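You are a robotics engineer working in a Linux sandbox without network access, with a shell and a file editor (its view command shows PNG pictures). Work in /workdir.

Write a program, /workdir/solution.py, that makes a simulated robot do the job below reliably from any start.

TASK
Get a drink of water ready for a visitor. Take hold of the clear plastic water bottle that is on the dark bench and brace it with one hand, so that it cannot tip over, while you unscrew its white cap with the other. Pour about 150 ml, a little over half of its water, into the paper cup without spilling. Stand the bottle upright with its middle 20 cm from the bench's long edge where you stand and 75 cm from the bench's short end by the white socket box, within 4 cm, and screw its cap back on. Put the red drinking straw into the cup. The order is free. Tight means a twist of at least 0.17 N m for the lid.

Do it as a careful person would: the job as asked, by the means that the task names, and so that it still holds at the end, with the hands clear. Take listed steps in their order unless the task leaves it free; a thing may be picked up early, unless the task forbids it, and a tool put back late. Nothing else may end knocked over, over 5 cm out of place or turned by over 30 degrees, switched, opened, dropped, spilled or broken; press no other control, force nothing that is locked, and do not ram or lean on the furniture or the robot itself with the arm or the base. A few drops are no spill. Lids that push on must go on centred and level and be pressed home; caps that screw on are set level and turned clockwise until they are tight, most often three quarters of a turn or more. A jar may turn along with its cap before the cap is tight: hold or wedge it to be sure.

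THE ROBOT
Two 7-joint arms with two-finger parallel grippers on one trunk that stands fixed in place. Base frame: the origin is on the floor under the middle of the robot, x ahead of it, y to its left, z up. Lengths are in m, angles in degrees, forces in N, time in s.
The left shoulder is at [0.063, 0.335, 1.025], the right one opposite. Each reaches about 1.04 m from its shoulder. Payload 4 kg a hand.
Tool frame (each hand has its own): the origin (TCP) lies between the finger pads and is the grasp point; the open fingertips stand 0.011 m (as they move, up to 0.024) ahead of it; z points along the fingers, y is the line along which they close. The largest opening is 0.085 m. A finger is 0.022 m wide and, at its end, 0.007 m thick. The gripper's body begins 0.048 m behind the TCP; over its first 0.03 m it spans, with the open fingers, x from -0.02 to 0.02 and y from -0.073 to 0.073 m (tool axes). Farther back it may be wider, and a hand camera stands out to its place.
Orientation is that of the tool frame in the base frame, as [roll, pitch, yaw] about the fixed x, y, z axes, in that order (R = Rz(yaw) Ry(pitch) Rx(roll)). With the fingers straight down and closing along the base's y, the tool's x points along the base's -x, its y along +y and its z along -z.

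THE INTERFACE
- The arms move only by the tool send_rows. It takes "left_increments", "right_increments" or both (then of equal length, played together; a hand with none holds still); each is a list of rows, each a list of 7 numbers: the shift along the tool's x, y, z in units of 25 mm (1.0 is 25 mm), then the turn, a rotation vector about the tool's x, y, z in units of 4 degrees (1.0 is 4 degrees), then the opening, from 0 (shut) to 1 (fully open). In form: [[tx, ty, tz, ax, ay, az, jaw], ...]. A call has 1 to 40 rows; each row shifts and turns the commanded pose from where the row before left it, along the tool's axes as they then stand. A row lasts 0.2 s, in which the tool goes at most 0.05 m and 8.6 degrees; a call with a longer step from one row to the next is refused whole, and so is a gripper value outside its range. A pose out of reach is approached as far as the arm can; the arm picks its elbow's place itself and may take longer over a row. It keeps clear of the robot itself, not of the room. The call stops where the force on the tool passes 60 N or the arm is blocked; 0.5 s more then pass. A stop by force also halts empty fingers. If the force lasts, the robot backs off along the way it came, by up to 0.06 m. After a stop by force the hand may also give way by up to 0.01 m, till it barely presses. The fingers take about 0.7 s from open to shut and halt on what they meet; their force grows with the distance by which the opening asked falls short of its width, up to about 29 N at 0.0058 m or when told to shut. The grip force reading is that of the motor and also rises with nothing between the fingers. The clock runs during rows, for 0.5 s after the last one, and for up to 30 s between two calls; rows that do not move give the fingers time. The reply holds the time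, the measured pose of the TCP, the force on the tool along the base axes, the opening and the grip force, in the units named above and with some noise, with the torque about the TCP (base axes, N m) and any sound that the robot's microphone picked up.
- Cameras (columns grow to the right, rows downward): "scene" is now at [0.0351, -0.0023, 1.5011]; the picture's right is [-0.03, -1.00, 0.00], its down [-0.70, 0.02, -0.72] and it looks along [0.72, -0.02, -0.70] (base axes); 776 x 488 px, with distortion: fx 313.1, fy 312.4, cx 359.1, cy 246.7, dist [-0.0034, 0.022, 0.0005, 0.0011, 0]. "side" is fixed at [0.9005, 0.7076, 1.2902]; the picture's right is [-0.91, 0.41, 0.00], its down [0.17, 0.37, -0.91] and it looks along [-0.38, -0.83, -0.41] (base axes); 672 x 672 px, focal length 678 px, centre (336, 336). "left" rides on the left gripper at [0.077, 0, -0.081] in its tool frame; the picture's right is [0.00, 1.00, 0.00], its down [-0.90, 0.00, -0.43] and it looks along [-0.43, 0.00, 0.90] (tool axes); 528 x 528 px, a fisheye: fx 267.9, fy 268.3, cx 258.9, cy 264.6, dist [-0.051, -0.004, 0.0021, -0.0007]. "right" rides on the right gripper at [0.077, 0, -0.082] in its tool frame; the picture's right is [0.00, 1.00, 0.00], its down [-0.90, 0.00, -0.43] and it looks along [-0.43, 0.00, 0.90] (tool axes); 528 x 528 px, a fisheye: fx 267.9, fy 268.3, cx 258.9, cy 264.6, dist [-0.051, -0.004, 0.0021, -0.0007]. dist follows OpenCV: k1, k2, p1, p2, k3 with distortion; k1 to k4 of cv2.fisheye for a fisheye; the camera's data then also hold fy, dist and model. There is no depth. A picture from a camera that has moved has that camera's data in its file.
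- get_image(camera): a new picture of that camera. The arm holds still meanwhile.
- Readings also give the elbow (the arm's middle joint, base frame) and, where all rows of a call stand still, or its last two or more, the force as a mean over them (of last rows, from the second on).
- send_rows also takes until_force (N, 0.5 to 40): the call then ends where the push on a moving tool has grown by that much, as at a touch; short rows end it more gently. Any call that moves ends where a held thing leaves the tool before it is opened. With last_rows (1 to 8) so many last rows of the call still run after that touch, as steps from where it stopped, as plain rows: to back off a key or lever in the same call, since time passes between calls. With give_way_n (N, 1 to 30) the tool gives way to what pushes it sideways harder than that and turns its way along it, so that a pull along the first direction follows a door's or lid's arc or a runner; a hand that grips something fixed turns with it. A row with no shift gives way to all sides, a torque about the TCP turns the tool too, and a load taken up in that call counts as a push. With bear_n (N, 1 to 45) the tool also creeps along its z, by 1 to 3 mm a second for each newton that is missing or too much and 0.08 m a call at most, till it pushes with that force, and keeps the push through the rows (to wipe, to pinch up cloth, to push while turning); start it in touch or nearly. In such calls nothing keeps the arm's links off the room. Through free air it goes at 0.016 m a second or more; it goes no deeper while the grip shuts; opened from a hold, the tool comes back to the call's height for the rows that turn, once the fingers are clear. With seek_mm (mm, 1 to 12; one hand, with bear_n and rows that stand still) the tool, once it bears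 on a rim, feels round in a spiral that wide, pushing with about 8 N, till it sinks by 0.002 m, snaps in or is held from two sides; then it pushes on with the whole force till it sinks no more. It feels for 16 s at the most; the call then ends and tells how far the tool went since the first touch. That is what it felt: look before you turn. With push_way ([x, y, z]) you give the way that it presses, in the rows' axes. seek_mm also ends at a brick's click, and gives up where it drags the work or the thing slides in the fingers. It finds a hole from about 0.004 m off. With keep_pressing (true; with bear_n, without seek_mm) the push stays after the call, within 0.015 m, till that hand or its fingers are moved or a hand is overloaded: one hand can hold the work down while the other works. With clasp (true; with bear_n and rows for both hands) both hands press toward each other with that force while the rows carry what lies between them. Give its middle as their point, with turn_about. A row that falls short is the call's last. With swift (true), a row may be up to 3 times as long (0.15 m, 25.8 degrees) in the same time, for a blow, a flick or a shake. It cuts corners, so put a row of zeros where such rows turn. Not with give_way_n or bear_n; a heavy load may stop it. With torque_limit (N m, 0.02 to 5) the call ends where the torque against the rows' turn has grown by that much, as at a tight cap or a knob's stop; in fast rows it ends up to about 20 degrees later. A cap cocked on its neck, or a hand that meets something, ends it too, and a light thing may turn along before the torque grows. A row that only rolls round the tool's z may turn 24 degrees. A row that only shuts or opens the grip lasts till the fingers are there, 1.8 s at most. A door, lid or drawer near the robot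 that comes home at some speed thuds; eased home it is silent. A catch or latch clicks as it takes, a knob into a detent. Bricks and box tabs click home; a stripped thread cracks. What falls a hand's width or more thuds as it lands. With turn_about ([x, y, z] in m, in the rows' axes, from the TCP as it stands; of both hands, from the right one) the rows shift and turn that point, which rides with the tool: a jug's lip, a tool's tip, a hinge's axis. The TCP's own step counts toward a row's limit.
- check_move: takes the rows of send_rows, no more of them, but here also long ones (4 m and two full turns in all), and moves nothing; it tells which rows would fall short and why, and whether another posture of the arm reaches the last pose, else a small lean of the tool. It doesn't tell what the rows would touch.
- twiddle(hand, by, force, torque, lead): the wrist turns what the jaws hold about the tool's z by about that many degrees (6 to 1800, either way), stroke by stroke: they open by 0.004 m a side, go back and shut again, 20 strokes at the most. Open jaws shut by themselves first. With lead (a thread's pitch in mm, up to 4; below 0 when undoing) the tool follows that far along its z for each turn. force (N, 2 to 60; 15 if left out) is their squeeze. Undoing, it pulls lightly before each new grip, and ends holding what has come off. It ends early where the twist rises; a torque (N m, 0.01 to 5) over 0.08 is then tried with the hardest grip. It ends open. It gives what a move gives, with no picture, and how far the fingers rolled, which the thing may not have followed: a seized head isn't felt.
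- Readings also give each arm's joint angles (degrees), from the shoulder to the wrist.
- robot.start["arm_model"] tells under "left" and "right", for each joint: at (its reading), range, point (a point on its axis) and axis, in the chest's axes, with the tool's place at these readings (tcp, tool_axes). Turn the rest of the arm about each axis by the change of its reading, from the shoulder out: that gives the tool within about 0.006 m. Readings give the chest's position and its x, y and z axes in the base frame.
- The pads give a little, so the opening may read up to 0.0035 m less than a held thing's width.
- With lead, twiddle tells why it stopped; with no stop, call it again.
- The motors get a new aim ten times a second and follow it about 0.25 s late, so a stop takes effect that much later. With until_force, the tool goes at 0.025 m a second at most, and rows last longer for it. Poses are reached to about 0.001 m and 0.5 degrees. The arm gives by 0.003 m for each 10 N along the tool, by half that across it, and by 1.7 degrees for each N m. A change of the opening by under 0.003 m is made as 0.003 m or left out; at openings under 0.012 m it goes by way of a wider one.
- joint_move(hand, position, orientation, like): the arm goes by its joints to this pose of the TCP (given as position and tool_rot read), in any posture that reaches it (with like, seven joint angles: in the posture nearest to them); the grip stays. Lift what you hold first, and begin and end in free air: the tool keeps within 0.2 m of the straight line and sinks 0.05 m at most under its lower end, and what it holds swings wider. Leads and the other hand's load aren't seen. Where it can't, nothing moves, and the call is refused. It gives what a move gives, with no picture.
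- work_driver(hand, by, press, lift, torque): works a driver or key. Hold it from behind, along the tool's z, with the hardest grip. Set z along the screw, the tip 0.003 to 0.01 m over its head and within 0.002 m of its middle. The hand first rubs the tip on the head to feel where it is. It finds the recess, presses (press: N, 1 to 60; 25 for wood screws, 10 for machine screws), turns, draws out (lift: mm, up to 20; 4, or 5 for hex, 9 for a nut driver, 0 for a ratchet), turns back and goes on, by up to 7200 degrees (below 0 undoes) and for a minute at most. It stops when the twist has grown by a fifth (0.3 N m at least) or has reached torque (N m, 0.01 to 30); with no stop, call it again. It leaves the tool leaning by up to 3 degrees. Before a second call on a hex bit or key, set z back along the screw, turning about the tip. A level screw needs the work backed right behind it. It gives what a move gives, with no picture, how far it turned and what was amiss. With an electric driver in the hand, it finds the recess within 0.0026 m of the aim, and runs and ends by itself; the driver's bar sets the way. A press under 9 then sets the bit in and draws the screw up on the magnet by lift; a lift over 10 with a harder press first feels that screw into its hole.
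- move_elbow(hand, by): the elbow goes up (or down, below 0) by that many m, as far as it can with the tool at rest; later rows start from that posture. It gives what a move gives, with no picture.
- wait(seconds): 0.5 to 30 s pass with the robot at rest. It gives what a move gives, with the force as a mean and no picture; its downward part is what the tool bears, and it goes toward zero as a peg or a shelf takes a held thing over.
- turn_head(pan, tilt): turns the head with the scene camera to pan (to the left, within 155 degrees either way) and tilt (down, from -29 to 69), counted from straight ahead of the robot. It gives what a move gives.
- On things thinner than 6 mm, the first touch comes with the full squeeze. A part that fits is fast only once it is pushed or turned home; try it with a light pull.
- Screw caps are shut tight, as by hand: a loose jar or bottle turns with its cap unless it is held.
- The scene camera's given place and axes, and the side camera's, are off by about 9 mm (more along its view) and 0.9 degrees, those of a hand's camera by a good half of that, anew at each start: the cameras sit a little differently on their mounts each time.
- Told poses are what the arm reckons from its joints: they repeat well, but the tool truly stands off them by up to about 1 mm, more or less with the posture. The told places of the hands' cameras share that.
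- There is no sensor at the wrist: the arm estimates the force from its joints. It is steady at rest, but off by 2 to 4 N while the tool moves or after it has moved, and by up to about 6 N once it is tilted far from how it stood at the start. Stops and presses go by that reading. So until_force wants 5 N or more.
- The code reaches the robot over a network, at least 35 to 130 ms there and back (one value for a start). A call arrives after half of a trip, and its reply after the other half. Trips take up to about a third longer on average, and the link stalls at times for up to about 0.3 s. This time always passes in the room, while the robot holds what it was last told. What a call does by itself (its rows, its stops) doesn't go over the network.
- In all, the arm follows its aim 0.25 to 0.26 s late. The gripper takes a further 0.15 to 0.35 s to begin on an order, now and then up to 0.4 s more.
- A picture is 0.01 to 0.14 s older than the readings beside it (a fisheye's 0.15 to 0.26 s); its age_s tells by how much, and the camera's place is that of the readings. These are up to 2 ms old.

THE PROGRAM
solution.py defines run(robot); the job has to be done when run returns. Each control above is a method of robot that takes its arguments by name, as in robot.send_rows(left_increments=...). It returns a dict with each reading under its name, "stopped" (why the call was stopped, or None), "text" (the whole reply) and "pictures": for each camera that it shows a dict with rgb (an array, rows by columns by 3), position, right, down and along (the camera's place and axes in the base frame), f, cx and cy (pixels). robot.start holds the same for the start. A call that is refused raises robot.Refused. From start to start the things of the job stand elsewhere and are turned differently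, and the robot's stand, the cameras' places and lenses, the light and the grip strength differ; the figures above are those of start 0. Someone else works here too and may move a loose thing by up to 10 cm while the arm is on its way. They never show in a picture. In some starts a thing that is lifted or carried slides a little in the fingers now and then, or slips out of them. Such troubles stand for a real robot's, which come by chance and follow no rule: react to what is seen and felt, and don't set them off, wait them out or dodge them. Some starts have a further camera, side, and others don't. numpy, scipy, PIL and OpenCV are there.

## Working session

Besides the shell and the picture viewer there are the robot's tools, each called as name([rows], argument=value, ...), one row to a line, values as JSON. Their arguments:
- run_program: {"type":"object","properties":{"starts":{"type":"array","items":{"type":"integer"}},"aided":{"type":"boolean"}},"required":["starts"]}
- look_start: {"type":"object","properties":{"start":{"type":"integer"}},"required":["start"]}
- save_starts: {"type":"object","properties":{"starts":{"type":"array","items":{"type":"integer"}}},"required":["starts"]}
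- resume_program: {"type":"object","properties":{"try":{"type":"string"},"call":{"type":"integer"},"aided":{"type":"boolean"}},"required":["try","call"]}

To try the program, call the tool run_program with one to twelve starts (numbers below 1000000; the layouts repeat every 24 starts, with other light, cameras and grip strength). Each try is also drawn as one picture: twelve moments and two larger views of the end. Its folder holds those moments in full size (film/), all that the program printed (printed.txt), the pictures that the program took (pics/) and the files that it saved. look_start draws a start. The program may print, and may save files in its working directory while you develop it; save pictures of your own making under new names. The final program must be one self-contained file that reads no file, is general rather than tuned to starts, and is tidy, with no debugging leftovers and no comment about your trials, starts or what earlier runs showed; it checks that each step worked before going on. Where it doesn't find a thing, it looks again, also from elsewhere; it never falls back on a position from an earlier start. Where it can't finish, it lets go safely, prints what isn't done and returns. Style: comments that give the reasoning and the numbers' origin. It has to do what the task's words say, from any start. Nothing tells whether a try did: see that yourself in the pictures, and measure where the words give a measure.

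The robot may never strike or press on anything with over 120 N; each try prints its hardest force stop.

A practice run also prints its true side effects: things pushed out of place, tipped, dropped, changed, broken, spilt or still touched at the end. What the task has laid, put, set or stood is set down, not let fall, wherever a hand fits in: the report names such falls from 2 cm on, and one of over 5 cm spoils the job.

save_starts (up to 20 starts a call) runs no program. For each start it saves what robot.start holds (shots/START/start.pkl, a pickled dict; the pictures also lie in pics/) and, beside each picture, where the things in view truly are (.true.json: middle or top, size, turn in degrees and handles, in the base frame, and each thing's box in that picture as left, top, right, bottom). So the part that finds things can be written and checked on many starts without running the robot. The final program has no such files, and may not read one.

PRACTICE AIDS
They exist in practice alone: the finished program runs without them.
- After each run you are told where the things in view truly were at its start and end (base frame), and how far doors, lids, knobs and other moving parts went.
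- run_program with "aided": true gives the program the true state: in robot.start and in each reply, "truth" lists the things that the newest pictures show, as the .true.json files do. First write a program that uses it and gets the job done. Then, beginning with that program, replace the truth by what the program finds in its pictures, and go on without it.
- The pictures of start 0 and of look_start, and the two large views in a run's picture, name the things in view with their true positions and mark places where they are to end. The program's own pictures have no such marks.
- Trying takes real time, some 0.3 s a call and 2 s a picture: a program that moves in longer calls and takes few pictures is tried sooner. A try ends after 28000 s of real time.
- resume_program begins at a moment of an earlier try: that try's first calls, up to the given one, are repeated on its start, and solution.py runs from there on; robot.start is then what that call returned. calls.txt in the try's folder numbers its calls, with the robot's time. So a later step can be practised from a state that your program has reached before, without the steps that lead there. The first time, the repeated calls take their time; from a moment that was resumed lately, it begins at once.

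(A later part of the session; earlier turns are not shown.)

```bash
cd /workdir && cut -c1-230 runs/040_start220/log.txt | grep -v "grip_height\|find_cap\|check_hold\| r carry\| r hunt\|right hunt" | sed -n '12,75p' | sed 's/tle\[.*lid/lid/'
```

```text
 20 146.1 send_ l rise [0.6543, 0.5184, 1.0906] q [-18, 51, 1, 18, -1, 111, 18] F [0.6, 0.2, -0.4] w 0.0 14.7 
 21 150.6 joint l hunt [0.5203, 0.3303, 1.2001] q [-11, -9, -2, 103, -20, 45, 28] F [0.8, -1.4, -3.0] w 0.0 14.1 
 24 pic 4 left hunt<fetch_cap<close_bottle tle[0.814, 0.202, 0.89]/0 cup[0.765, -0.273, 0.846]/0 raw[0.71, 0.187, 0.793]/90
 27 158.4 send_ l fetch_cap [0.5203, 0.3301, 1.2] q [-11, -9, -2, 103, -20, 45, 28] F [-1.8, -1.3, -3.8] w 0.0496 0.0 
 28 163.0 send_ l fetch_cap [0.6732, 0.5304, 0.8669] q [-15, 39, 5, 96, -12, 16, 10] F [-2.0, -2.6, -0.8] w 0.0496 0.1 
 30 pic 6 left fetch_cap<close_bottle lid[0.689, 0.532, 0.796]/0
      > find_top (([0.6889, 0.5324]), np.float32(0.81046575))
      > upside_down False
 31 166.9 send_ l fetch_cap [0.6762, 0.5281, 0.8138] q [-23, 53, -7, 119, -2, -52, 6] F [-1.7, -3.0, -2.4] w 0.0496 0.0 
 32 168.4 send_ l fetch_cap [0.676, 0.528, 0.8101] q [-23, 54, -6, 119, -2, -53, 6] F [-1.3, -3.6, -1.4] w 0.0496 0.3 stopped in row 5 (left hand): the force on the tool changed by as much as was asked; the commanded pose now lies
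 33 169.2 send_ l fetch_cap [0.6759, 0.528, 0.811] q [-23, 53, -6, 119, -2, -52, 6] F [-0.8, -3.2, -2.9] w 0.0496 0.1 
 34 171.0 send_ l fetch_cap [0.6762, 0.528, 0.8115] q [-23, 53, -6, 119, -2, -52, 6] F [-0.3, -2.0, -0.1] w 0.0316 24.8 
 35 172.2 send_ l fetch_cap [0.676, 0.5282, 0.8411] q [-23, 49, -6, 120, -3, -48, 6] F [-0.9, -3.5, -2.5] w 0.0316 25.0 
 36 174.9 send_ l rise [0.6364, 0.5153, 1.0905] q [-22, 12, -5, 115, -6, -7, 7] F [-0.7, -2.3, -3.2] w 0.0316 24.7 
   REFUSED joint_move was refused (it found no way there; nothing moved)
 38 178.1 send_ l turn_cap_over [0.667, 0.585, 1.0796] q [-85, 80, -99, 94, 56, 25, 23] F [-0.9, -3.2, -5.7] w 0.0316 24.6 
 39 179.8 send_ l turn_cap_over [0.667, 0.5851, 0.9758] q [-86, 89, -92, 98, 63, 19, 27] F [-1.0, -3.9, -5.3] w 0.0 20.2 heard: thud | stopped in row 5 (left hand): the held thing left the tool; the commanded pose is now the measu
 40 182.2 send_ l rise [0.6298, 0.5705, 1.0898] q [-90, 77, -100, 100, 55, 23, 21] F [-0.9, -3.7, -6.0] w 0.0 20.3 
 41 188.0 joint l hunt [0.5198, 0.3303, 1.2005] q [-10, -9, -1, 103, -20, 45, 28] F [0.0, -1.4, -3.5] w 0.0 19.7 
 44 pic 7 left hunt<fetch_cap<close_bottle tle[0.814, 0.202, 0.89]/0 cup[0.765, -0.273, 0.846]/0 raw[0.71, 0.187, 0.793]/90
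 47 193.0 send_ l fetch_cap [0.5199, 0.3304, 1.2004] q [-10, -9, -1, 103, -20, 45, 28] F [0.0, -1.3, -3.5] w 0.0496 0.1 
 48 198.0 send_ l fetch_cap [0.652, 0.5783, 0.8661] q [-20, 38, 5, 96, -12, 16, 11] F [-1.7, -2.8, -1.2] w 0.0496 0.0 
 50 pic 9 left fetch_cap<close_bottle 
      > find_top (([0.6688, 0.5822]), np.float32(0.7702243))
      > upside_down True
 51 201.9 send_ l fetch_cap [0.6561, 0.5768, 0.8142] q [-27, 53, -6, 119, -2, -52, 6] F [-2.3, -4.1, -1.5] w 0.0496 0.0 
 52 203.3 send_ l fetch_cap [0.6564, 0.577, 0.8102] q [-27, 54, -6, 119, -2, -53, 6] F [-1.6, -4.3, -0.4] w 0.0496 0.1 stopped in row 4 (left hand): the force on the tool changed by as much as was asked; the commanded pose now lie
 53 204.1 send_ l fetch_cap [0.6563, 0.5767, 0.811] q [-26, 54, -6, 119, -2, -53, 6] F [-1.7, -3.8, -1.7] w 0.0496 0.2 
 54 205.5 send_ l fetch_cap [0.6564, 0.5767, 0.8114] q [-26, 54, -6, 119, -2, -53, 6] F [-1.8, -4.1, -1.6] w 0.0312 25.0 
 55 206.7 send_ l fetch_cap [0.6561, 0.5769, 0.8407] q [-26, 49, -6, 120, -3, -49, 6] F [-1.6, -3.1, -3.7] w 0.0312 0.1 
 56 209.6 send_ l rise [0.6195, 0.5618, 1.0906] q [-25, 12, -3, 115, -6, -8, 7] F [-0.8, -2.3, -3.4] w 0.0312 24.5 
 57 217.3 joint l turn_cap_over [0.6671, 0.5855, 1.0802] q [-48, 36, 0, 95, 87, -63, -51] F [0.2, -2.4, -4.4] w 0.0312 24.8 
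 58 225.3 send_ l turn_cap_over [0.6655, 0.5852, 0.95] q [-40, 50, 12, 100, 75, -74, 146] F [-1.7, -2.2, -4.8] w 0.0312 24.5 
 59 226.9 send_ l lay_down [0.6667, 0.5854, 0.8252] q [-41, 65, 11, 96, 69, -77, 158] F [-1.1, -2.8, -4.7] w 0.0312 24.9 
 60 229.3 send_ l lay_down [0.6668, 0.5848, 0.8074] q [-41, 68, 11, 95, 68, -77, 160] F [-0.7, -4.8, -3.0] w 0.0312 25.5 stopped in row 9 (left hand): the force on the tool changed by as much as was asked; the commanded pose now l
 61 230.4 send_ l lay_down [0.6667, 0.5848, 0.8074] q [-41, 68, 11, 95, 68, -77, 160] F [-0.5, -4.8, -3.5] w 0.0504 0.0 
 62 233.4 send_ l rise [0.6306, 0.5687, 1.0895] q [-40, 32, 14, 102, 84, -72, 130] F [-2.0, -2.9, -4.9] w 0.0504 0.1 
 63 240.9 joint l hunt [0.5199, 0.3297, 1.2008] q [-9, -9, 0, 103, -19, 44, 27] F [-0.1, -2.6, -3.6] w 0.0504 0.1 
 66 pic 10 left hunt<fetch_cap<close_bottle tle[0.814, 0.202, 0.89]/0 cup[0.765, -0.273, 0.846]/0 raw[0.71, 0.187, 0.793]/90
 69 245.2 send_ l fetch_cap [0.52, 0.33, 1.2004] q [-9, -9, 0, 103, -19, 45, 27] F [-0.1, -2.6, -3.7] w 0.0504 0.1 
 70 250.2 send_ l fetch_cap [0.6589, 0.5698, 0.8648] q [-18, 39, 6, 95, -14, 16, 12] F [-1.3, -2.4, 0.4] w 0.0504 0.1 
 72 pic 12 left fetch_cap<close_bottle lid[0.672, 0.574, 0.796]/0
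      > find_top (([0.6719, 0.5746]), np.float32(0.82755804))
      > upside_down False
 73 254.4 send_ l fetch_cap [0.6716, 0.5745, 0.8214] q [-18, 60, 11, 50, -10, 71, 5] F [0.3, -0.3, 1.8] w 0.0504 0.1 
 74 255.9 send_ l fetch_cap [0.6721, 0.5748, 0.8106] q [-18, 60, 11, 51, -10, 69, 5] F [-1.2, -1.2, 4.4] w 0.0504 0.1 
 75 256.7 send_ l fetch_cap [0.6721, 0.5748, 0.8106] q [-18, 60, 11, 51, -10, 69, 5] F [-0.7, -1.0, 3.5] w 0.0504 0.8 
 76 258.7 send_ l fetch_cap [0.6727, 0.5746, 0.8135] q [-18, 60, 11, 51, -10, 70, 6] F [0.0, -1.4, 4.7] w 0.0312 24.8 
 77 259.8 send_ l fetch_cap [0.6713, 0.5749, 0.8395] q [-18, 58, 11, 49, -10, 73, 5] F [0.7, -1.0, -1.5] w 0.0312 24.5 
 78 261.2 send_ l rest_cap [0.6919, 0.5297, 0.8168] q [-15, 60, 7, 49, -6, 71, 20] F [-1.1, 1.1, 1.0] w 0.0312 24.4 
 79 266.5 joint r take_bottle [0.6987, 0.121, 1.1051] q [34, 39, -1, 100, 0, -46, 0] F [-3.6, -1.8, -0.1] w 0.0852 0.0 
 81 pic 13 right take_bottle<brace_bottle<close_bottle lid[0.691, 0.53, 0.8]/0
      > find_bottle (([0.8131, 0.2023]), np.float32(0.56499976))
      > find_cup (([ 0.8986, -0.1377]), np.float32(0.054896235))
 82 269.3 send_ r take_bottle [0.7143, 0.133, 0.9955] q [35, 53, -1, 97, 0, -58, 1] F [-3.4, -2.3, 0.3] w 0.0852 0.0 
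 84 pic 14 right take_bottle<brace_bottle<close_bottle lid[0.691, 0.53, 0.799]/0
      > find_bottle (([0.8133, 0.2023]), np.float32(0.6970769))
      > find_cup (([ 0.6297, -0.4083]), np.float32(0.0))
 85 272.2 send_ r take_bottle [0.7304, 0.1441, 0.8847] q [35, 69, -1, 89, 0, -68, 0] F [-2.9, -2.4, 0.8] w 0.0852 0.1 
 87 pic 15 right take_bottle<brace_bottle<close_bottle lid[0.691, 0.53, 0.8]/0
      > find_bottle (([0.8133, 0.2015]), np.float32(0.8337329))
      > find_cup (([ 0.6297, -0.4083]), np.float32(0.0))
 88 275.4 send_ r take_bottle [0.8132, 0.2021, 0.8845] q [35, 76, 0, 63, 0, -50, 0] F [-2.1, -3.0, 0.9] w 0.0852 0.1 
 90 pic 16 right close_on_bottle<take_bottle<brace_bottle<close_bottle lid[0.691, 0.53, 0.8]/0
```

```bash
cd /workdir && cat build.sh && wc -l dev/p*.py && cat dev/p1_geometry.py
```

```text
#!/bin/bash
# build.sh [dev|final] [extra files]
cd /workdir; cat dev/p1_geometry.py dev/p2_seeing.py dev/p3_rig.py dev/p4_job.py > dev/final.py
cp dev/final.py solution.py
if [ "$1" != final ]; then cat dev/log2.py >> solution.py; fi
shift; for f in "$@"; do cat $f >> solution.py; done
python3 -c "import ast;ast.parse(open('solution.py').read())" && wc -l solution.py
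  164 dev/p1_geometry.py
  291 dev/p2_seeing.py
   94 dev/p3_rig.py
  769 dev/p4_job.py
  192 dev/proto.py
 1510 total
"""Get a drink of water ready: open the bottle, pour, close it, stand it in its place, put the straw in the cup.

The right hand handles the bottle, always level and from the side. The left hand works the cap from above,
at a spot near the bench's edge that both arms can reach, and keeps the cap while the right hand pours.
Things are found with the two hand cameras, by fitting their known shapes to the pictures. The amount
poured is read off the water line in the cup.

Lengths are in m, angles in degrees. A pose is (position of the TCP, rotation matrix) in the base frame;
a height is counted from the bench top.
"""
import itertools

import cv2
import numpy as np
from scipy import ndimage
from scipy.spatial.transform import Rotation

# What the task asks for.
POUR_ML = 150
FROM_EDGE, FROM_END = 0.20, 0.75

# Measured sizes of the bench and the things on it. Pairs are (height, radius).
BENCH_Z = 0.79
FREE_DEPTH = 0.22                  # the front strip of the bench; the exhibits stand behind it
BOTTLE_H, BOTTLE_R = 0.201, 0.032
BOTTLE_PROFILE = np.array([(0, 0.032), (0.128, 0.032), (0.15, 0.025), (0.18, 0.0145), (0.188, 0.0165), (0.201, 0.0135)])
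LABEL_FOOT, LABEL_TOP, NECK_RING = (0.112, 0.0325), (0.153, 0.024), (0.188, 0.0138)
CAP_TOP, CAP_H, CAP_R = 0.204, 0.012, 0.016
CUP_H, CUP_R, CUP_FLOOR = 0.112, 0.045, 0.0075
CUP_LIP, LIP_R = (0.1102, 0.0442), 0.0018       # the middle of the rolled lip, and the roll's own radius
SLEEVE_TOP, STRIPE_TOP = (0.088, 0.0415), (0.065, 0.039)
STRAW_L, STRAW_R = 0.225, 0.0035

# The robot, from its arm model.
SHOULDER = {'left': np.array([0.06, 0.33, 1.025]), 'right': np.array([0.06, -0.33, 1.025])}
UPPER_ARM, FOREARM, HAND = 0.4208, 0.3143, 0.3093
FULL_OPEN = 0.085
FINGERTIP = np.array([0.011, 0.0, 0.0235])     # its corner on the camera's side, with the jaws nearly shut

# The bottle is held on its straight part, just under the label. Its wall is soft: this opening
# squeezes it with about 10 N, three times its weight, where shut jaws would crush it.
GRIP_H, HOLD = 0.095, 0.053

UP = np.array([0.0, 0.0, 1.0])


class Failure(Exception):
    """A step did not work out."""


# ---------------------------------------------------------------------------------------------- geometry

def unit(v):
    v = np.asarray(v, float)
    return v / np.linalg.norm(v, axis=-1, keepdims=True)


def turn(axis, degrees):
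    return Rotation.from_rotvec(unit(axis) * np.radians(degrees)).as_matrix()


def heading(yaw):
    return np.array([np.cos(np.radians(yaw)), np.sin(np.radians(yaw)), 0.0])


def bearing(v):
    return float(np.degrees(np.arctan2(v[1], v[0])))


def at(place, height):
    """The point (or points) at a height over a place on the bench."""
    place = np.asarray(place, float)
    return np.stack(np.broadcast_arrays(place[..., 0], place[..., 1], BENCH_Z + height), -1)


def apart(a, b):
    """The level distance between two places."""
    return float(np.hypot(a[0] - b[0], a[1] - b[1]))


def aim(yaw, dip=0.0):
    """The tool pointing toward yaw and dipped below the level, with its camera on top."""
    level = np.column_stack([UP, np.cross(heading(yaw), UP), heading(yaw)])
    return level @ turn([0, 1, 0], -dip)


def radial(hand, place):
    """The bearing of a place from a shoulder; a hand that points this way has its wrist straightest."""
    return bearing(at(place, 0) - SHOULDER[hand])


def fill_in(way, step=0.02, angle=5.0):
    """The poses of a way, with more put in between so that no step is longer than given."""
    poses = [way[0]]
    for (p, R), (q, S) in zip(way, way[1:]):
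        w = Rotation.from_matrix(R.T @ S).as_rotvec()
        n = int(np.ceil(max(np.linalg.norm(q - p) / step, np.degrees(np.linalg.norm(w)) / angle, 1)))
        poses += [(p + (q - p) * k / n, R @ Rotation.from_rotvec(w * k / n).as_matrix()) for k in range(1, n + 1)]
    return poses


def posture(hand, pose, wrist=0):
    """Joint angles for a pose with the elbow at its highest, that elbow's place, and the reach to spare.

    The wrist can take any pose bent one way or the other; wrist=-1 asks for it bent upward.
    The reach to spare counts 1 degree short of a joint's limit as 2 mm.
    """
    p, R = pose
    to_wrist = p - HAND * R[:, 2] - SHOULDER[hand]
    span = np.linalg.norm(to_wrist)
    d = np.clip(span, 0.15, UPPER_ARM + FOREARM - 1e-6)
    bend = np.degrees(np.arccos((d * d - UPPER_ARM ** 2 - FOREARM ** 2) / (2 * UPPER_ARM * FOREARM)))
    lift = np.degrees(np.arccos(to_wrist[2] / span)
                      - np.arccos((d * d + UPPER_ARM ** 2 - FOREARM ** 2) / (2 * UPPER_ARM * d)))
    swing = bearing(to_wrist)
    plane = turn(UP, swing)
    left_over = (plane @ turn([0, 1, 0], lift + bend)).T @ R @ np.diag([-1.0, -1.0, 1.0])
    z = left_over[:, 2]
    roll = np.degrees(np.arctan(z[1] / (z[0] or 1e-9)))
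    if wrist * (z @ heading(roll)) < 0:
        roll -= 180 * np.sign(roll)
    pitch = np.degrees(np.arctan2(z @ heading(roll), z[2]))
    spin = bearing(((turn(UP, roll) @ turn([0, 1, 0], pitch)).T @ left_over)[:, 0])
    side = 1 if hand == 'left' else -1
    joints = [-side * swing, lift, 0.0, bend, side * roll, pitch, side * spin]
    elbow = SHOULDER[hand] + UPPER_ARM * (plane @ turn([0, 1, 0], lift))[:, 2]
    spare = min(UPPER_ARM + FOREARM - 0.003 - span, 0.002 * min(143 - bend, 116 - abs(pitch), 170 - abs(spin)))
    return [float(j) for j in joints], elbow, spare


def slack(hand, way):
    return min(posture(hand, pose)[2] for pose in way)


def hand_balls(width):
    """Balls (x, y, z, radius in the tool frame) that cover fingers, knuckles, body, wrist and camera."""
    y = width / 2 + 0.005
    balls = [(0, s * y, z, 0.012) for s in (-1, 1) for z in (0.008, -0.012)]
    balls += [(0, s * (y + 0.052) / 2, -0.032, 0.018) for s in (-1, 1)]
    balls += [(0, s * 0.052, z, 0.022) for s in (-1, 1) for z in (-0.055, -0.08)]
    balls += [(0, 0, z, 0.042) for z in (-0.09, -0.115, -0.14)]
    balls += [(0, 0, z, 0.049) for z in np.arange(-0.17, -0.33, -0.025)]
    balls += [(0.088, 0, -0.087, 0.024), (-0.042, 0, -0.095, 0.028)]
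    balls += [(0.065, s * 0.028, -0.148, 0.026) for s in (-1, 1)]
    return np.array(balls)


def bottle_balls():
    """Balls that cover the bottle in the hand."""
    return np.array([(h - GRIP_H, 0, 0, np.interp(h, *BOTTLE_PROFILE.T)) for h in np.arange(0.012, BOTTLE_H, 0.012)])


def clearance(way, balls, posts):
    """The least gap along a way between the tool's balls and upright cylinders (place, radius, height)."""
    centres = np.concatenate([p + balls[:, :3] @ R.T for p, R in way])
    radii = np.tile(balls[:, 3], len(way))
    gaps = []
    for place, radius, height in posts:
        out = np.maximum(np.linalg.norm(centres[:, :2] - place[:2], axis=1) - radius, 0)
        over = np.maximum(centres[:, 2] - BENCH_Z - height, 0)
        gaps.append((np.hypot(out, over) - radii).min())
    return min(gaps)
```

```bash
cd /workdir && cat dev/p3_rig.py
```

```text
# ------------------------------------------------------------------------------------------------ moving

class Rig:
    """The robot's controls in terms of poses. A call that is refused or goes wrong raises Failure."""

    def __init__(self, robot):
        self.robot = robot
        self.now = robot.start
        self.opening = dict.fromkeys(SHOULDER, FULL_OPEN)
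        self.cameras = {}

    def call(self, name, **arguments):
        try:
            reply = getattr(self.robot, name)(**arguments)
        except self.robot.Refused as why:
            raise Failure(f'{name} was refused ({why})') from None
        if 'left_position' in reply:
            self.now = reply
        return reply

    def pose(self, hand):
        rotation = Rotation.from_euler('xyz', self.now[hand + '_tool_rot'], degrees=True)
        return np.array(self.now[hand + '_position']), rotation.as_matrix()

    def width(self, hand):
        return self.now[hand + '_grip_width']

    def squeeze(self, hand):
        return self.now[hand + '_grasp_force']

    def light_squeeze(self, hand):
        """The mean of four readings of the grip force, since each has some 0.4 N of noise."""
        return np.mean([self.call('wait', seconds=0.5)[hand + '_grasp_force'] for _ in range(4)])

    def send(self, hand, rows, **options):
        rows = [[float(v) for v in row] + [self.opening[hand] / FULL_OPEN] for row in rows]
        return self.call('send_rows', **{hand + '_increments': rows}, **options)['stopped']

    def follow(self, hand, way, step, angle, **options):
        """Go through poses in rows of at most that step and angle; tells why it was stopped, if it was."""
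        poses = fill_in([self.pose(hand), *way], step, angle)
        rows = [np.r_[R.T @ (q - p) / 0.025, Rotation.from_matrix(R.T @ S).as_rotvec(degrees=True) / 4]
                for (p, R), (q, S) in zip(poses, poses[1:])]
        for part in np.array_split(rows, -(-len(rows) // 40)):
            stopped = self.send(hand, part, **options)
            if stopped:
                return stopped
        return None

    def move(self, hand, *way, step=0.025, angle=6.0):
        """Go through poses in free air. A pose out of reach stops nothing, so the arrival is checked."""
        stopped = self.follow(hand, way, step, angle)
        (p, R), (q, S) = self.pose(hand), way[-1]
        if stopped or np.linalg.norm(q - p) > 0.015 or Rotation.from_matrix(R.T @ S).magnitude() > np.radians(4):
            raise Failure(f'the {hand} hand did not get where it was sent ({stopped or "out of reach"})')

    def shift(self, hand, by, step=0.015):
        p, R = self.pose(hand)
        self.move(hand, (p + by, R), step=step)

    def lower(self, hand, height, force=6):
        """Go gently straight down till something is touched, to that height at the most."""
        p, R = self.pose(hand)
        return self.follow(hand, [(at(p, height), R)], 0.003, 6, until_force=force)

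    def travel(self, hand, pose, wrist=0):
        """A long way high over the bench: by the joints, so as to end in a known posture, or else by rows."""
        try:
            self.call('joint_move', hand=hand, position=pose[0].tolist(), like=posture(hand, pose, wrist)[0],
                      orientation=Rotation.from_matrix(pose[1]).as_euler('xyz', degrees=True).tolist())
        except Failure:
            self.move(hand, pose)

    def raise_elbow(self, hand):
        """Rows let the elbow drift down and outward, toward the things on the bench; this puts it back."""
        top, elbow = posture(hand, self.pose(hand))[1], np.array(self.now[hand + '_elbow'])
        if np.linalg.norm(top - elbow) > 0.08:
            self.call('move_elbow', hand=hand, by=float(top[2] - elbow[2] + 0.01))

    def grip(self, hand, opening):
        self.opening[hand] = opening
        self.send(hand, [np.zeros(6)])

    def look(self, hand, settle=0.5):
        """A hand camera's view. Its picture lags the readings by up to 0.26 s, so the arm rests first."""
        self.call('wait', seconds=settle)
        picture = self.call('get_image', camera=hand)['pictures'][hand]
        if hand not in self.cameras and self.opening[hand] == FULL_OPEN:
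            *correction, quality = calibrate(picture, self.pose(hand))
            if quality > 0.35:
                self.cameras[hand] = correction
        return View(picture, self.pose(hand), *self.cameras.get(hand, ()))
```

```bash
cd /workdir && sed -n 1,480p dev/p4_job.py
```

```text
# ----------------------------------------------------------------------------------------------- the job

# Poses to look over the bench from, 0.4 m above it and short of its edge; the later ones are second looks.
LOOKOUTS = {hand: [(np.array([0.52, y, 1.2]), aim(yaw, 45)) for y, yaw in stands]
            for hand, stands in (('left', ((0.33, -10), (0.15, -20), (0.45, -25))),
                                 ('right', ((-0.22, 10), (-0.40, 10), (-0.32, -10))))}
# Scores from which a thing counts as seen: under what it gives in a poor view, over what the bare bench gives.
SEEN = {find_bottle: 0.45, find_cup: 0.38, find_cap: 0.35}
# A thing may have been moved by 0.1 m since it was last seen; it is sought a little farther round than that.
NEARBY = (0.13, 0.13)
CARRY_H = 0.035     # of the bottle's foot: clear of the straw even after a slide, and too low for a harmful fall
CAP_DEPTH = 0.010   # the cap's top lies this far ahead of the TCP, so that the fingertips just cover its side
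STRAW_TIP = 0.165   # from the grip to the straw's lower end: the fingers then stay well above the cup's lip


def cap_grip(place, R):
    """The pose, turned so, that has the fingers round the cap as it lies on the bench."""
    return at(place, CAP_H / 2) - (CAP_DEPTH + CAP_H / 2) * R[:, 2], R


def straw_grip(ends, lean, roll):
    """The pose that takes the straw near ends[0], with the fingertips' lower corner on the bench.

    The fingers lean toward the far end, so that the straw later hangs down from a hand that is nearly
    level. Rolled about the straw, the hand reaches farther out.
    """
    along = unit(ends[1] - ends[0])
    R = turn(along, roll) @ aim(bearing(-along), 90 + lean)
    return at(ends[0] + (STRAW_L - STRAW_TIP) * along, 0) - R @ FINGERTIP, R


class Job:
    """The steps of the job. Each looks at how things stand first, so it can be run again after a mishap."""

    def __init__(self, robot):
        self.rig = Rig(robot)
        self.edge = self.end = None                   # x of the bench's near edge, y of its right end
        self.bottle = self.cup = self.straw = None    # as last seen; the straw by its two ends
        self.slide = 0.0                              # how far the held bottle has slid down in the jaws
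        self.grip_reading = None                      # grip_height() as it read when the bottle was taken
        self.in_hand = dict.fromkeys(SHOULDER)
        self.rest = None                              # the pose in which the left hand can lay down what it holds
        self.standing = True                          # whether the bottle's foot is on the bench
        self.opened = self.straw_put = False

    # ---- finding things

    def bench_zone(self):
        """Middle and half size of the part of the bench that the arms can reach."""
        return np.array([self.edge + 0.21, self.end + 0.65]), (0.2, 0.62)

    def pick_out(self, find, views):
        """A thing's place anywhere on the bench, or None. A look-alike off the bench seems to stand at
        a different place in each view, so each view's best place is scored in all of them."""
        leads = [find(view, *self.bench_zone())[0] for view in views]
        fits = max(([find(view, lead, (0.03, 0.03)) for view in views] for lead in leads),
                   key=lambda fits: sum(quality for _, quality in fits))
        good = [(apart(place, view.origin), k) for k, (view, (place, quality)) in enumerate(zip(views, fits))
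                if quality > SEEN[find]]
        return fits[min(good)[1]][0] if good else None

    def straw_on_bench(self, view, least=STRAW_L - 0.03):
        centre, span = self.bench_zone()
        return find_straw(view, at(centre, STRAW_R), np.eye(3), span, least)

    def pick_out_straw(self, views):
        return next((ends for ends in map(self.straw_on_bench, views) if ends is not None), None)

    def hunt(self, name, find):
        """Look from one set of lookouts after another, with the hands that are free to, till find succeeds."""
        hands = [hand for hand in SHOULDER if self.in_hand[hand] != 'bottle']
        for k in range(len(LOOKOUTS['left'])):
            for hand in hands:
                self.rise(hand)
                self.rig.travel(hand, LOOKOUTS[hand][k])
            found = find([self.rig.look(hand) for hand in hands])
            if found is not None:
                return found
        raise Failure(f'the {name} is nowhere to be seen')

    def rise(self, hand):
        """Bring a hand up over all that stands on the bench, and as far back as its reach needs."""
        p, R = self.rig.pose(hand)
        if p[2] < BENCH_Z + 0.28:
            ups = [(at(p - back * heading(radial(hand, p)), 0.3), R) for back in (0.04, 0.08, 0.12, 0.16)]
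            self.rig.move(hand, next((up for up in ups if slack(hand, [up]) > 0), ups[0]))

    def sight(self, find, view, place, span=NEARBY):
        """A thing's place in one view, near where it was last seen, or None."""
        place, quality = find(view, place, span)
        return place if quality > SEEN[find] else None

    def survey(self):
        """Measure the bench, and find bottle, cup and straw."""
        def everything(views):
            left, right = views
            if len(self.rig.cameras) < 2:
                return None
            if self.edge is None:
                self.edge = find_border(left, (0.7, left.origin[1]), heading(0), 0.5)
            if self.end is None and self.edge is not None:
                self.end = find_border(right, (self.edge + 0.17, -0.6), heading(90), 0.28)
            if self.end is None:
                return None
            if self.bottle is None:
                self.bottle = self.pick_out(find_bottle, views)
            if self.cup is None:
                self.cup = self.pick_out(find_cup, views)
            if self.straw is None:
                self.straw = self.pick_out_straw(views)
            return None if any(thing is None for thing in (self.bottle, self.cup, self.straw)) else True

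        self.hunt('bench, bottle, cup or straw', everything)

    # ---- handling the bottle

    def posts(self, with_bottle=False):
        return [(self.cup, CUP_R, CUP_H)] + [(self.bottle, BOTTLE_R, CAP_TOP)] * with_bottle

    def plan_grasp(self):
        """Poses high before, level before and round the bottle, on a way that passes the cup.

        The hand comes level if it can; dipped, its wrist passes over a cup that stands in the way.
        """
        straight, plans = radial('right', self.bottle), []
        for dip, yaw in itertools.product((0, 15, 30), straight + np.arange(-50, 51, 5)):
            grasp = at(self.bottle, GRIP_H), aim(yaw)
            near = grasp[0] - 0.1 * heading(yaw), aim(yaw, dip)
            high = near[0] + 0.22 * UP - 0.04 * heading(yaw), aim(yaw, 2)   # dead level, roll and yaw are one
            way = fill_in([high, near, grasp], 0.03, 10)
            room, spare = clearance(way, hand_balls(FULL_OPEN), self.posts()), slack('right', way)
            if room > 0.008 and spare > 0:
                merit = min(room, 0.035) + min(spare, 0.02) - 1e-4 * abs(yaw - straight) - 3e-4 * dip
                plans.append((merit, high, near, grasp))
        if not plans:
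            raise Failure('the hand has no free way to the bottle')
        return max(plans, key=lambda plan: plan[0])[1:]

    def take_bottle(self):
        """Come down before the bottle and take it, looking again at each stage in case it has been moved."""
        rig = self.rig
        if self.in_hand['right'] == 'bottle':
            return
        for _ in range(4):
            if self.bottle is None:
                self.bottle = self.hunt('bottle', lambda views: self.pick_out(find_bottle, views))
            high, near, grasp = self.plan_grasp()
            bottle, cup = self.bottle, self.cup
            self.rise('right')
            # Low and level, the wrist is bent upward; rows can't take it there from the other bend.
            rig.travel('right', high, wrist=-1)
            for stage in (None, ((high[0] + near[0]) / 2, high[1]), near):
                if stage:
                    rig.move('right', stage)
                view = rig.look('right')
                self.bottle = self.sight(find_bottle, view, self.bottle)
                seen, quality = find_cup(view, self.cup, NEARBY)
                if quality > 0.5:       # the cup is often out of sight from here, so only a clear sighting counts
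                    self.cup = seen
                if self.bottle is None or apart(self.bottle, bottle) > 0.015 or apart(self.cup, cup) > 0.02:
                    break
            else:
                rig.move('right', (at(self.bottle, GRIP_H), grasp[1]), step=0.015)
                self.close_on_bottle()
                return
        raise Failure('the bottle is never where it was last seen')

    def close_on_bottle(self):
        """With the open jaws round the standing bottle: centre them on it, so as not to tilt it, and close."""
        rig = self.rig
        p, R = rig.pose('right')
        self.bottle = self.sight(find_bottle, rig.look('right'), p, (0.03, 0.03))
        if self.bottle is None:
            raise Failure('the bottle is not between the fingers')
        rig.move('right', (at(self.bottle, GRIP_H), aim(bearing(R[:, 2]))), step=0.01)
        rig.grip('right', HOLD)
        self.in_hand['right'], self.standing, self.slide = 'bottle', True, 0.0
        self.feel_bottle()
        self.grip_reading = grip_height(rig.look('right'))

    def feel_bottle(self):
        """The bottle keeps the jaws some 3 mm wider than asked and pushes back; empty, they do neither."""
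        if self.rig.width('right') < HOLD + 0.001 or self.rig.squeeze('right') < 3:
            self.in_hand['right'], self.standing, self.bottle = None, True, None
            raise Failure('the bottle is not in the hand')

    def check_hold(self, limit=0.012):
        """Look how far the bottle has slid. Past the limit, its narrowing shoulder nears the pads.

        As it slides it also tips toward the camera, so that its label seems to move 1.5 times as far.
        After a long slide the blue band is hidden by the hand, and what is found instead is much paler.
        """
        view = self.rig.look('right')
        self.feel_bottle()
        (height, blue), (first_height, first_blue) = grip_height(view), self.grip_reading
        slide = (height - first_height) / 1.5 if blue > 0.7 * first_blue else CARRY_H
        self.slide = max(slide, 0.0)
        if abs(slide) > limit:
            raise Failure('the bottle has slid in the fingers')
        return view

    def carry(self, goal, yaw, check=True):
        """Carry the bottle upright to over a place, as low as the cup allows, checking the hold on the way."""
        rig = self.rig
        p, R = rig.pose('right')
        start = bearing(R[:, 2])
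        route = [(p, start), (goal, yaw)]
        beyond = p[0] - self.edge - FREE_DEPTH
        if beyond > 0.01 and self.standing:     # back out from among the exhibits the way the hand came in
            route.insert(1, (p - min(beyond / R[0, 2], 0.1) * R[:, 2], start))
        balls = np.vstack([hand_balls(HOLD), bottle_balls()])
        for lift in (CARRY_H, 0.06, 0.08, 0.11, CUP_H + CARRY_H):
            way = [(at(place, GRIP_H + lift), aim(facing)) for place, facing in route]
            if clearance(fill_in(way), balls, self.posts()) > 0.012:
                break
        if lift > CARRY_H:
            way.append((at(goal, GRIP_H + CARRY_H), aim(yaw)))
        self.standing = False
        for k, (q, S) in enumerate(fill_in(way, 0.15, 90)):
            rig.move('right', (q + self.slide * UP, S), step=0.02 if k else 0.01, angle=5)
            if check and k:
                self.check_hold()
        rig.raise_elbow('right')

    def set_down(self):
        """Lower the bottle till it stands, and open the jaws."""
        self.rig.lower('right', GRIP_H - 0.004)
        self.rig.grip('right', FULL_OPEN)
        self.in_hand['right'], self.standing, self.bottle = None, True, self.rig.pose('right')[0][:2]

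    def back_off(self):
        """Draw the open right hand back from the bottle and up."""
        rig = self.rig
        p, R = rig.pose('right')
        yaw = bearing(R[:, 2])
        for dip in (0, 15, 30):
            back = p - 0.1 * heading(yaw), aim(yaw, dip)
            if clearance(fill_in([(p, R), back]), hand_balls(FULL_OPEN), self.posts()) > 0.008:
                break
        rig.move('right', back, step=0.015)
        rig.move('right', (at(back[0], 0.32), aim(yaw, 15)))

    def free_spot(self, near):
        """The place nearest to near where the bottle can stand: on the bench, off the straw, away from the cup."""
        line = np.linspace(*self.straw, 20)
        spots = [np.array([x, y]) for x in self.edge + np.linspace(0.05, FREE_DEPTH - 0.02, 7)
                 for y in near[1] + np.linspace(-0.3, 0.3, 25)]
        for spot in sorted([near[:2]] + spots, key=lambda spot: apart(spot, near)):
            pose = [(at(spot, GRIP_H), aim(radial('right', spot)))]
            if (0.04 < spot[0] - self.edge < FREE_DEPTH and min(apart(spot, point) for point in line) > BOTTLE_R + 0.012
                    and clearance(pose, hand_balls(FULL_OPEN), self.posts()) > 0.03 and slack('right', pose) > -0.005):
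                return spot
        raise Failure('there is no free place for the bottle')

    def put_bottle_by(self):
        """Stand the held bottle at the nearest free place, whatever its hold is like."""
        if not self.standing:
            spot = self.free_spot(self.rig.pose('right')[0])
            self.carry(spot, radial('right', spot), check=False)
        self.set_down()

    def leave_bottle(self):
        if self.in_hand['right'] == 'bottle':
            self.put_bottle_by()
            self.back_off()

    def brace_bottle(self):
        """Stand the bottle where both hands can work on it, and hold it there.

        Pointing down over the cap, the left hand reaches to x = 0.71 straight before its shoulder, and
        the right hand, level, just gets there too. The bottle is let go and taken anew, so that it
        stands plumb even if it has turned in the fingers.
        """
        self.take_bottle()
        station = self.free_spot(np.array([max(min(self.edge + 0.07, 0.706), self.edge + 0.042), 0.36]))
        if not self.standing or apart(self.bottle, station) > 0.02:
            self.carry(station, radial('right', station))
            self.set_down()
            self.close_on_bottle()

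    # ---- the cap

    def sight_top(self, score, height):
        """The middle of the cap or neck, seen from two opposite sides so that the camera's error cancels."""
        rig, fits, views = self.rig, [], []
        for yaw in (-89, 89):
            rig.move('left', (at(self.bottle, CAP_TOP + 0.035) - 0.035 * heading(yaw), aim(yaw, 90)), angle=8)
            views.append(rig.look('left'))
            fits.append(find_top(views[-1], score, height, self.bottle))
        (a, b), qualities = zip(*fits)
        rig.move('left', (at(self.bottle, CAP_TOP + 0.033), aim(0, 90)), angle=8)
        if min(qualities) < 0.3 or apart(a, b) > 0.012:
            raise Failure("the bottle's top can't be made out")
        return (a + b) / 2, views

    def holds_cap(self):
        """Whether the left jaws, told to shut, stay as wide as the cap."""
        self.in_hand['left'] = 'cap' if abs(self.rig.width('left') - 2 * CAP_R) < 0.004 else None
        return self.in_hand['left'] is not None

    def feel_cap(self):
        if not self.holds_cap():
            raise Failure('the cap is not in the hand')

    def cap_is_on(self):
        """Whether the bottle's top, seen by the parked left hand, looks more like the cap than the open neck."""
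        view = self.rig.look('left')
        cap, ring = (find_top(view, *top, self.bottle)[1] for top in ((cap_score, CAP_TOP), (ring_score, NECK_RING[0])))
        return cap > ring + 0.15

    def twist_off(self):
        """Undo the cap that lies between the left fingers, and lift it clear of the neck."""
        rig = self.rig
        # The thread's pitch is 3 mm. The cap comes off within two turns, and the twiddle then ends holding it.
        rig.call('twiddle', hand='left', by=-900, force=20, torque=1.0, lead=-3)
        self.feel_cap()
        rig.opening['left'], self.opened = 0.0, True
        p, R = rig.pose('left')
        rig.move('left', (at(p, CAP_TOP + 0.033), R), step=0.006)

    def park_left(self):
        """Bring the left hand beside the braced bottle's top; coming from over it, the wrist unwinds on the way."""
        rig = self.rig
        (p, R), beside = rig.pose('left'), at(rig.pose('right')[0], CAP_TOP + 0.035) + (-0.02, 0.1, 0)
        if apart(p, rig.pose('right')[0]) < 0.08:
            rig.move('left', (at(p, CAP_TOP + 0.035), R), step=0.01)
            rig.move('left', (beside - (0, 0.02, 0), aim(bearing(R[:, 0]) / 2, 90)), angle=8)
        rig.move('left', (beside, aim(0, 90)), angle=8)

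    def rest_cap(self):
        """Keep the cap 5 mm over the bench, well left of the bottle: it can't bounce away from there."""
        self.rest = cap_grip((self.edge + 0.08, 0.53), aim(0, 90))
        self.rig.move('left', (self.rest[0] + 0.005 * UP, self.rest[1]))

    def open_bottle(self):
        rig = self.rig
        self.brace_bottle()
        if not self.opened:
            rig.opening['left'] = 0.05
            rig.move('left', (at(self.bottle - (0.06, 0), CAP_TOP + 0.06), aim(0, 90)))
            cap, _ = self.sight_top(cap_score, CAP_TOP)
            rig.move('left', (at(cap, CAP_TOP + 0.03), aim(0, 90)), (at(cap, CAP_TOP + CAP_DEPTH), aim(0, 90)), step=0.008)
            self.twist_off()
        self.park_left()
        if self.holds_cap():
            self.rest_cap()
        elif self.cap_is_on():
            self.opened = False
            raise Failure('the cap is still on the bottle')

    def cap_way(self, cap, dips):
        """The first of these dips that will do for the cap on the bench, with poses close over and round it."""
        for dip, aside in itertools.product(dips, (0, 25, -25)):
            p, R = cap_grip(cap, aim(radial('left', cap) + aside, dip))
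            way = [(p + 0.03 * UP - 0.03 * R[:, 2], R), (p + 0.01 * UP, R)]
            if clearance(way, hand_balls(0.05), self.posts(True)) > 0.008 and slack('left', way) > 0:
                return dip, *way
        raise Failure('the hand has no free way to the cap')

    def turn_cap_over(self):
        """Roll the hand half a turn at the bench's edge, where its camera can hang down beyond.

        Taken at a dip of 30 degrees and held out at 15, the cap then meets the bench tilted by 45; it
        settles upright from under 70. Only off to the left has the wrist's last joint room for this roll.
        """
        p, R = cap_grip((self.edge + 0.07, 0.58), aim(-20, 15))
        self.rise('left')
        self.rig.travel('left', (p + 0.28 * UP, R), wrist=-1)
        self.rig.move('left', *[(p + 0.15 * UP, R @ turn(UP, roll)) for roll in (0, 90, 180)])
        self.rest = p, R @ turn(UP, 180)

    def fetch_cap(self):
        """Take up the cap where it has fallen, with the bottle stood out of the way. Upside down, or too far
        out for the fingers to point straight down, it is first taken at a slant and laid down anew."""
        rig = self.rig
        self.stand_bottle()
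        for _ in range(4):
            cap = self.hunt('cap', lambda views: self.pick_out(find_cap, views))
            if cap[0] > self.edge + FREE_DEPTH + 0.05:
                raise Failure('the cap lies among the exhibits')
            rig.grip('left', 0.05)
            _, (p, R), _ = self.cap_way(cap, (60, 45))
            rig.move('left', (p + (-0.06, 0, 0.22), R), (p, R))
            view = rig.look('left')
            cap, quality = find_top(view, cap_score, CAP_H, cap)
            if quality < 0.4:
                continue
            dip, *way = self.cap_way(cap, (30,) if upside_down(view, cap) else (90, 60))
            rig.move('left', *way, step=0.01)
            rig.lower('left', way[1][0][2] - BENCH_Z - 0.014)
            rig.shift('left', 0.001 * UP)
            rig.grip('left', 0.0)
            self.feel_cap()
            rig.shift('left', 0.03 * UP)
            if dip == 90:
                return self.rest_cap()
            if dip == 30:
                self.turn_cap_over()
            else:
                self.rest = cap_grip((self.edge + 0.07, 0.5), aim(10, dip))
            self.lay_down()
        raise Failure("the cap can't be taken the right way up")

    def seat_cap(self, neck):
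        """Set the cap down over the neck. Left on the rim, it would fall when the twiddle opens the jaws.

        It fits with under 1 mm to spare and then sits 5 mm lower than on the rim. How high that is depends
        on how deep it lies in the jaws, so the rim is touched first, well off the middle.
        """
        rig = self.rig

        def touch(place):
            rig.move('left', *[(at(p, CAP_TOP + 0.025), aim(0, 90)) for p in (rig.pose('left')[0], place)], step=0.006)
            rig.lower('left', CAP_TOP - 0.004, force=5)
            return rig.pose('left')[0][2]

        def seated():
            return rig.pose('left')[0][2] < rim - 0.0035

        rim = touch(neck - (0.007, 0))
        for aside in ((0, 0), (0.004, 0), (-0.004, 0), (0, 0.004), (0, -0.004)):     # a seek covers 4 mm
            rim = max(rim, touch(neck + aside))
            if not seated() and not rig.send('left', np.zeros((3, 6)), bear_n=10, seek_mm=5):
                # The seek felt nothing and ended at its spiral's edge, perhaps with the bottle's top in tow.
                p, R = rig.pose('left')
                rig.move('left', (at(neck + aside, p[2] - BENCH_Z), R))
            if seated():
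                return
        raise Failure('the cap does not go over the neck')

    def close_bottle(self):
        rig = self.rig
        if not self.holds_cap():
            self.fetch_cap()
        self.brace_bottle()
        self.park_left()
        neck, views = self.sight_top(ring_score, NECK_RING[0])
        self.feel_cap()
        # The cap was taken centred; its fit in the picture is good to 3 mm, so only a greater shift counts.
        aside = np.mean([held_cap(view) for view in views])
        self.seat_cap(neck - (aside, 0) if abs(aside) > 0.003 else neck)
        # 0.3 N m leaves a margin over the 0.17 that counts as tight.
        reply = rig.call('twiddle', hand='left', by=900, force=20, torque=0.3, lead=3)
        rig.opening['left'], self.in_hand['left'] = 0.05, None
        # The thread takes some 250 degrees; a cocked cap jams long before that.
        if 'twist' not in str(reply['stopped']) or reply['fingers rolled'] < 180:
            self.twist_off()
            raise Failure(f'the cap did not go on properly ({reply["stopped"]})')
        self.park_left()
        closed = self.cap_is_on()
        rig.move('left', LOOKOUTS['left'][0])
        if not closed:
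            raise Failure('the cap is not on the bottle')

    # ---- pouring

    def pour_yaw(self):
        """The way the hand points to pour; it rolls about this line, and the bottle's mouth swings to its right."""
        return max(5, radial('right', self.cup) + 8)

    def pour_pose(self, tilt):
        """The pose with the bottle tilted so far, its mouth on the way in to the middle of the cup and as low
        as can be: 8 mm over the lip where the bottle reaches over the cup, and its foot off the bench."""
        yaw, angle = self.pour_yaw(), np.radians(tilt)
        # Late in the tilt the hand also turns about the bottle's axis, so that its wrist rises clear of the bench.
        R = turn(heading(yaw), tilt) @ aim(yaw) @ turn([1, 0, 0], -np.interp(tilt, (45, 75), (0, 25)))
        short = np.interp(tilt, (0, 45, 70), (0.16, 0.05, -0.002))
        down = np.linspace(-BOTTLE_H, 0, 60)
        radius = np.interp(down + BOTTLE_H, *BOTTLE_PROFILE.T)
        along = down * np.sin(angle) + radius * np.cos(angle) - short
        under = down * np.cos(angle) - radius * np.sin(angle)
        floor = np.where(along > -CUP_R - 0.012, CUP_H + 0.008, CARRY_H)
        mouth = at(self.cup, (floor - under).max()) - short * heading(yaw - 90)
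        return mouth - (BOTTLE_H - GRIP_H - self.slide) * R[:, 0], R

    def tilt(self, start, end, angle=2.0):
        """Tilt the bottle along the way of pour_pose, by that angle a row."""
        tilts = np.linspace(start, end, int(abs(end - start) / 5) + 2)[1:]
        self.rig.move('right', *map(self.pour_pose, tilts), step=0.01, angle=angle)
```

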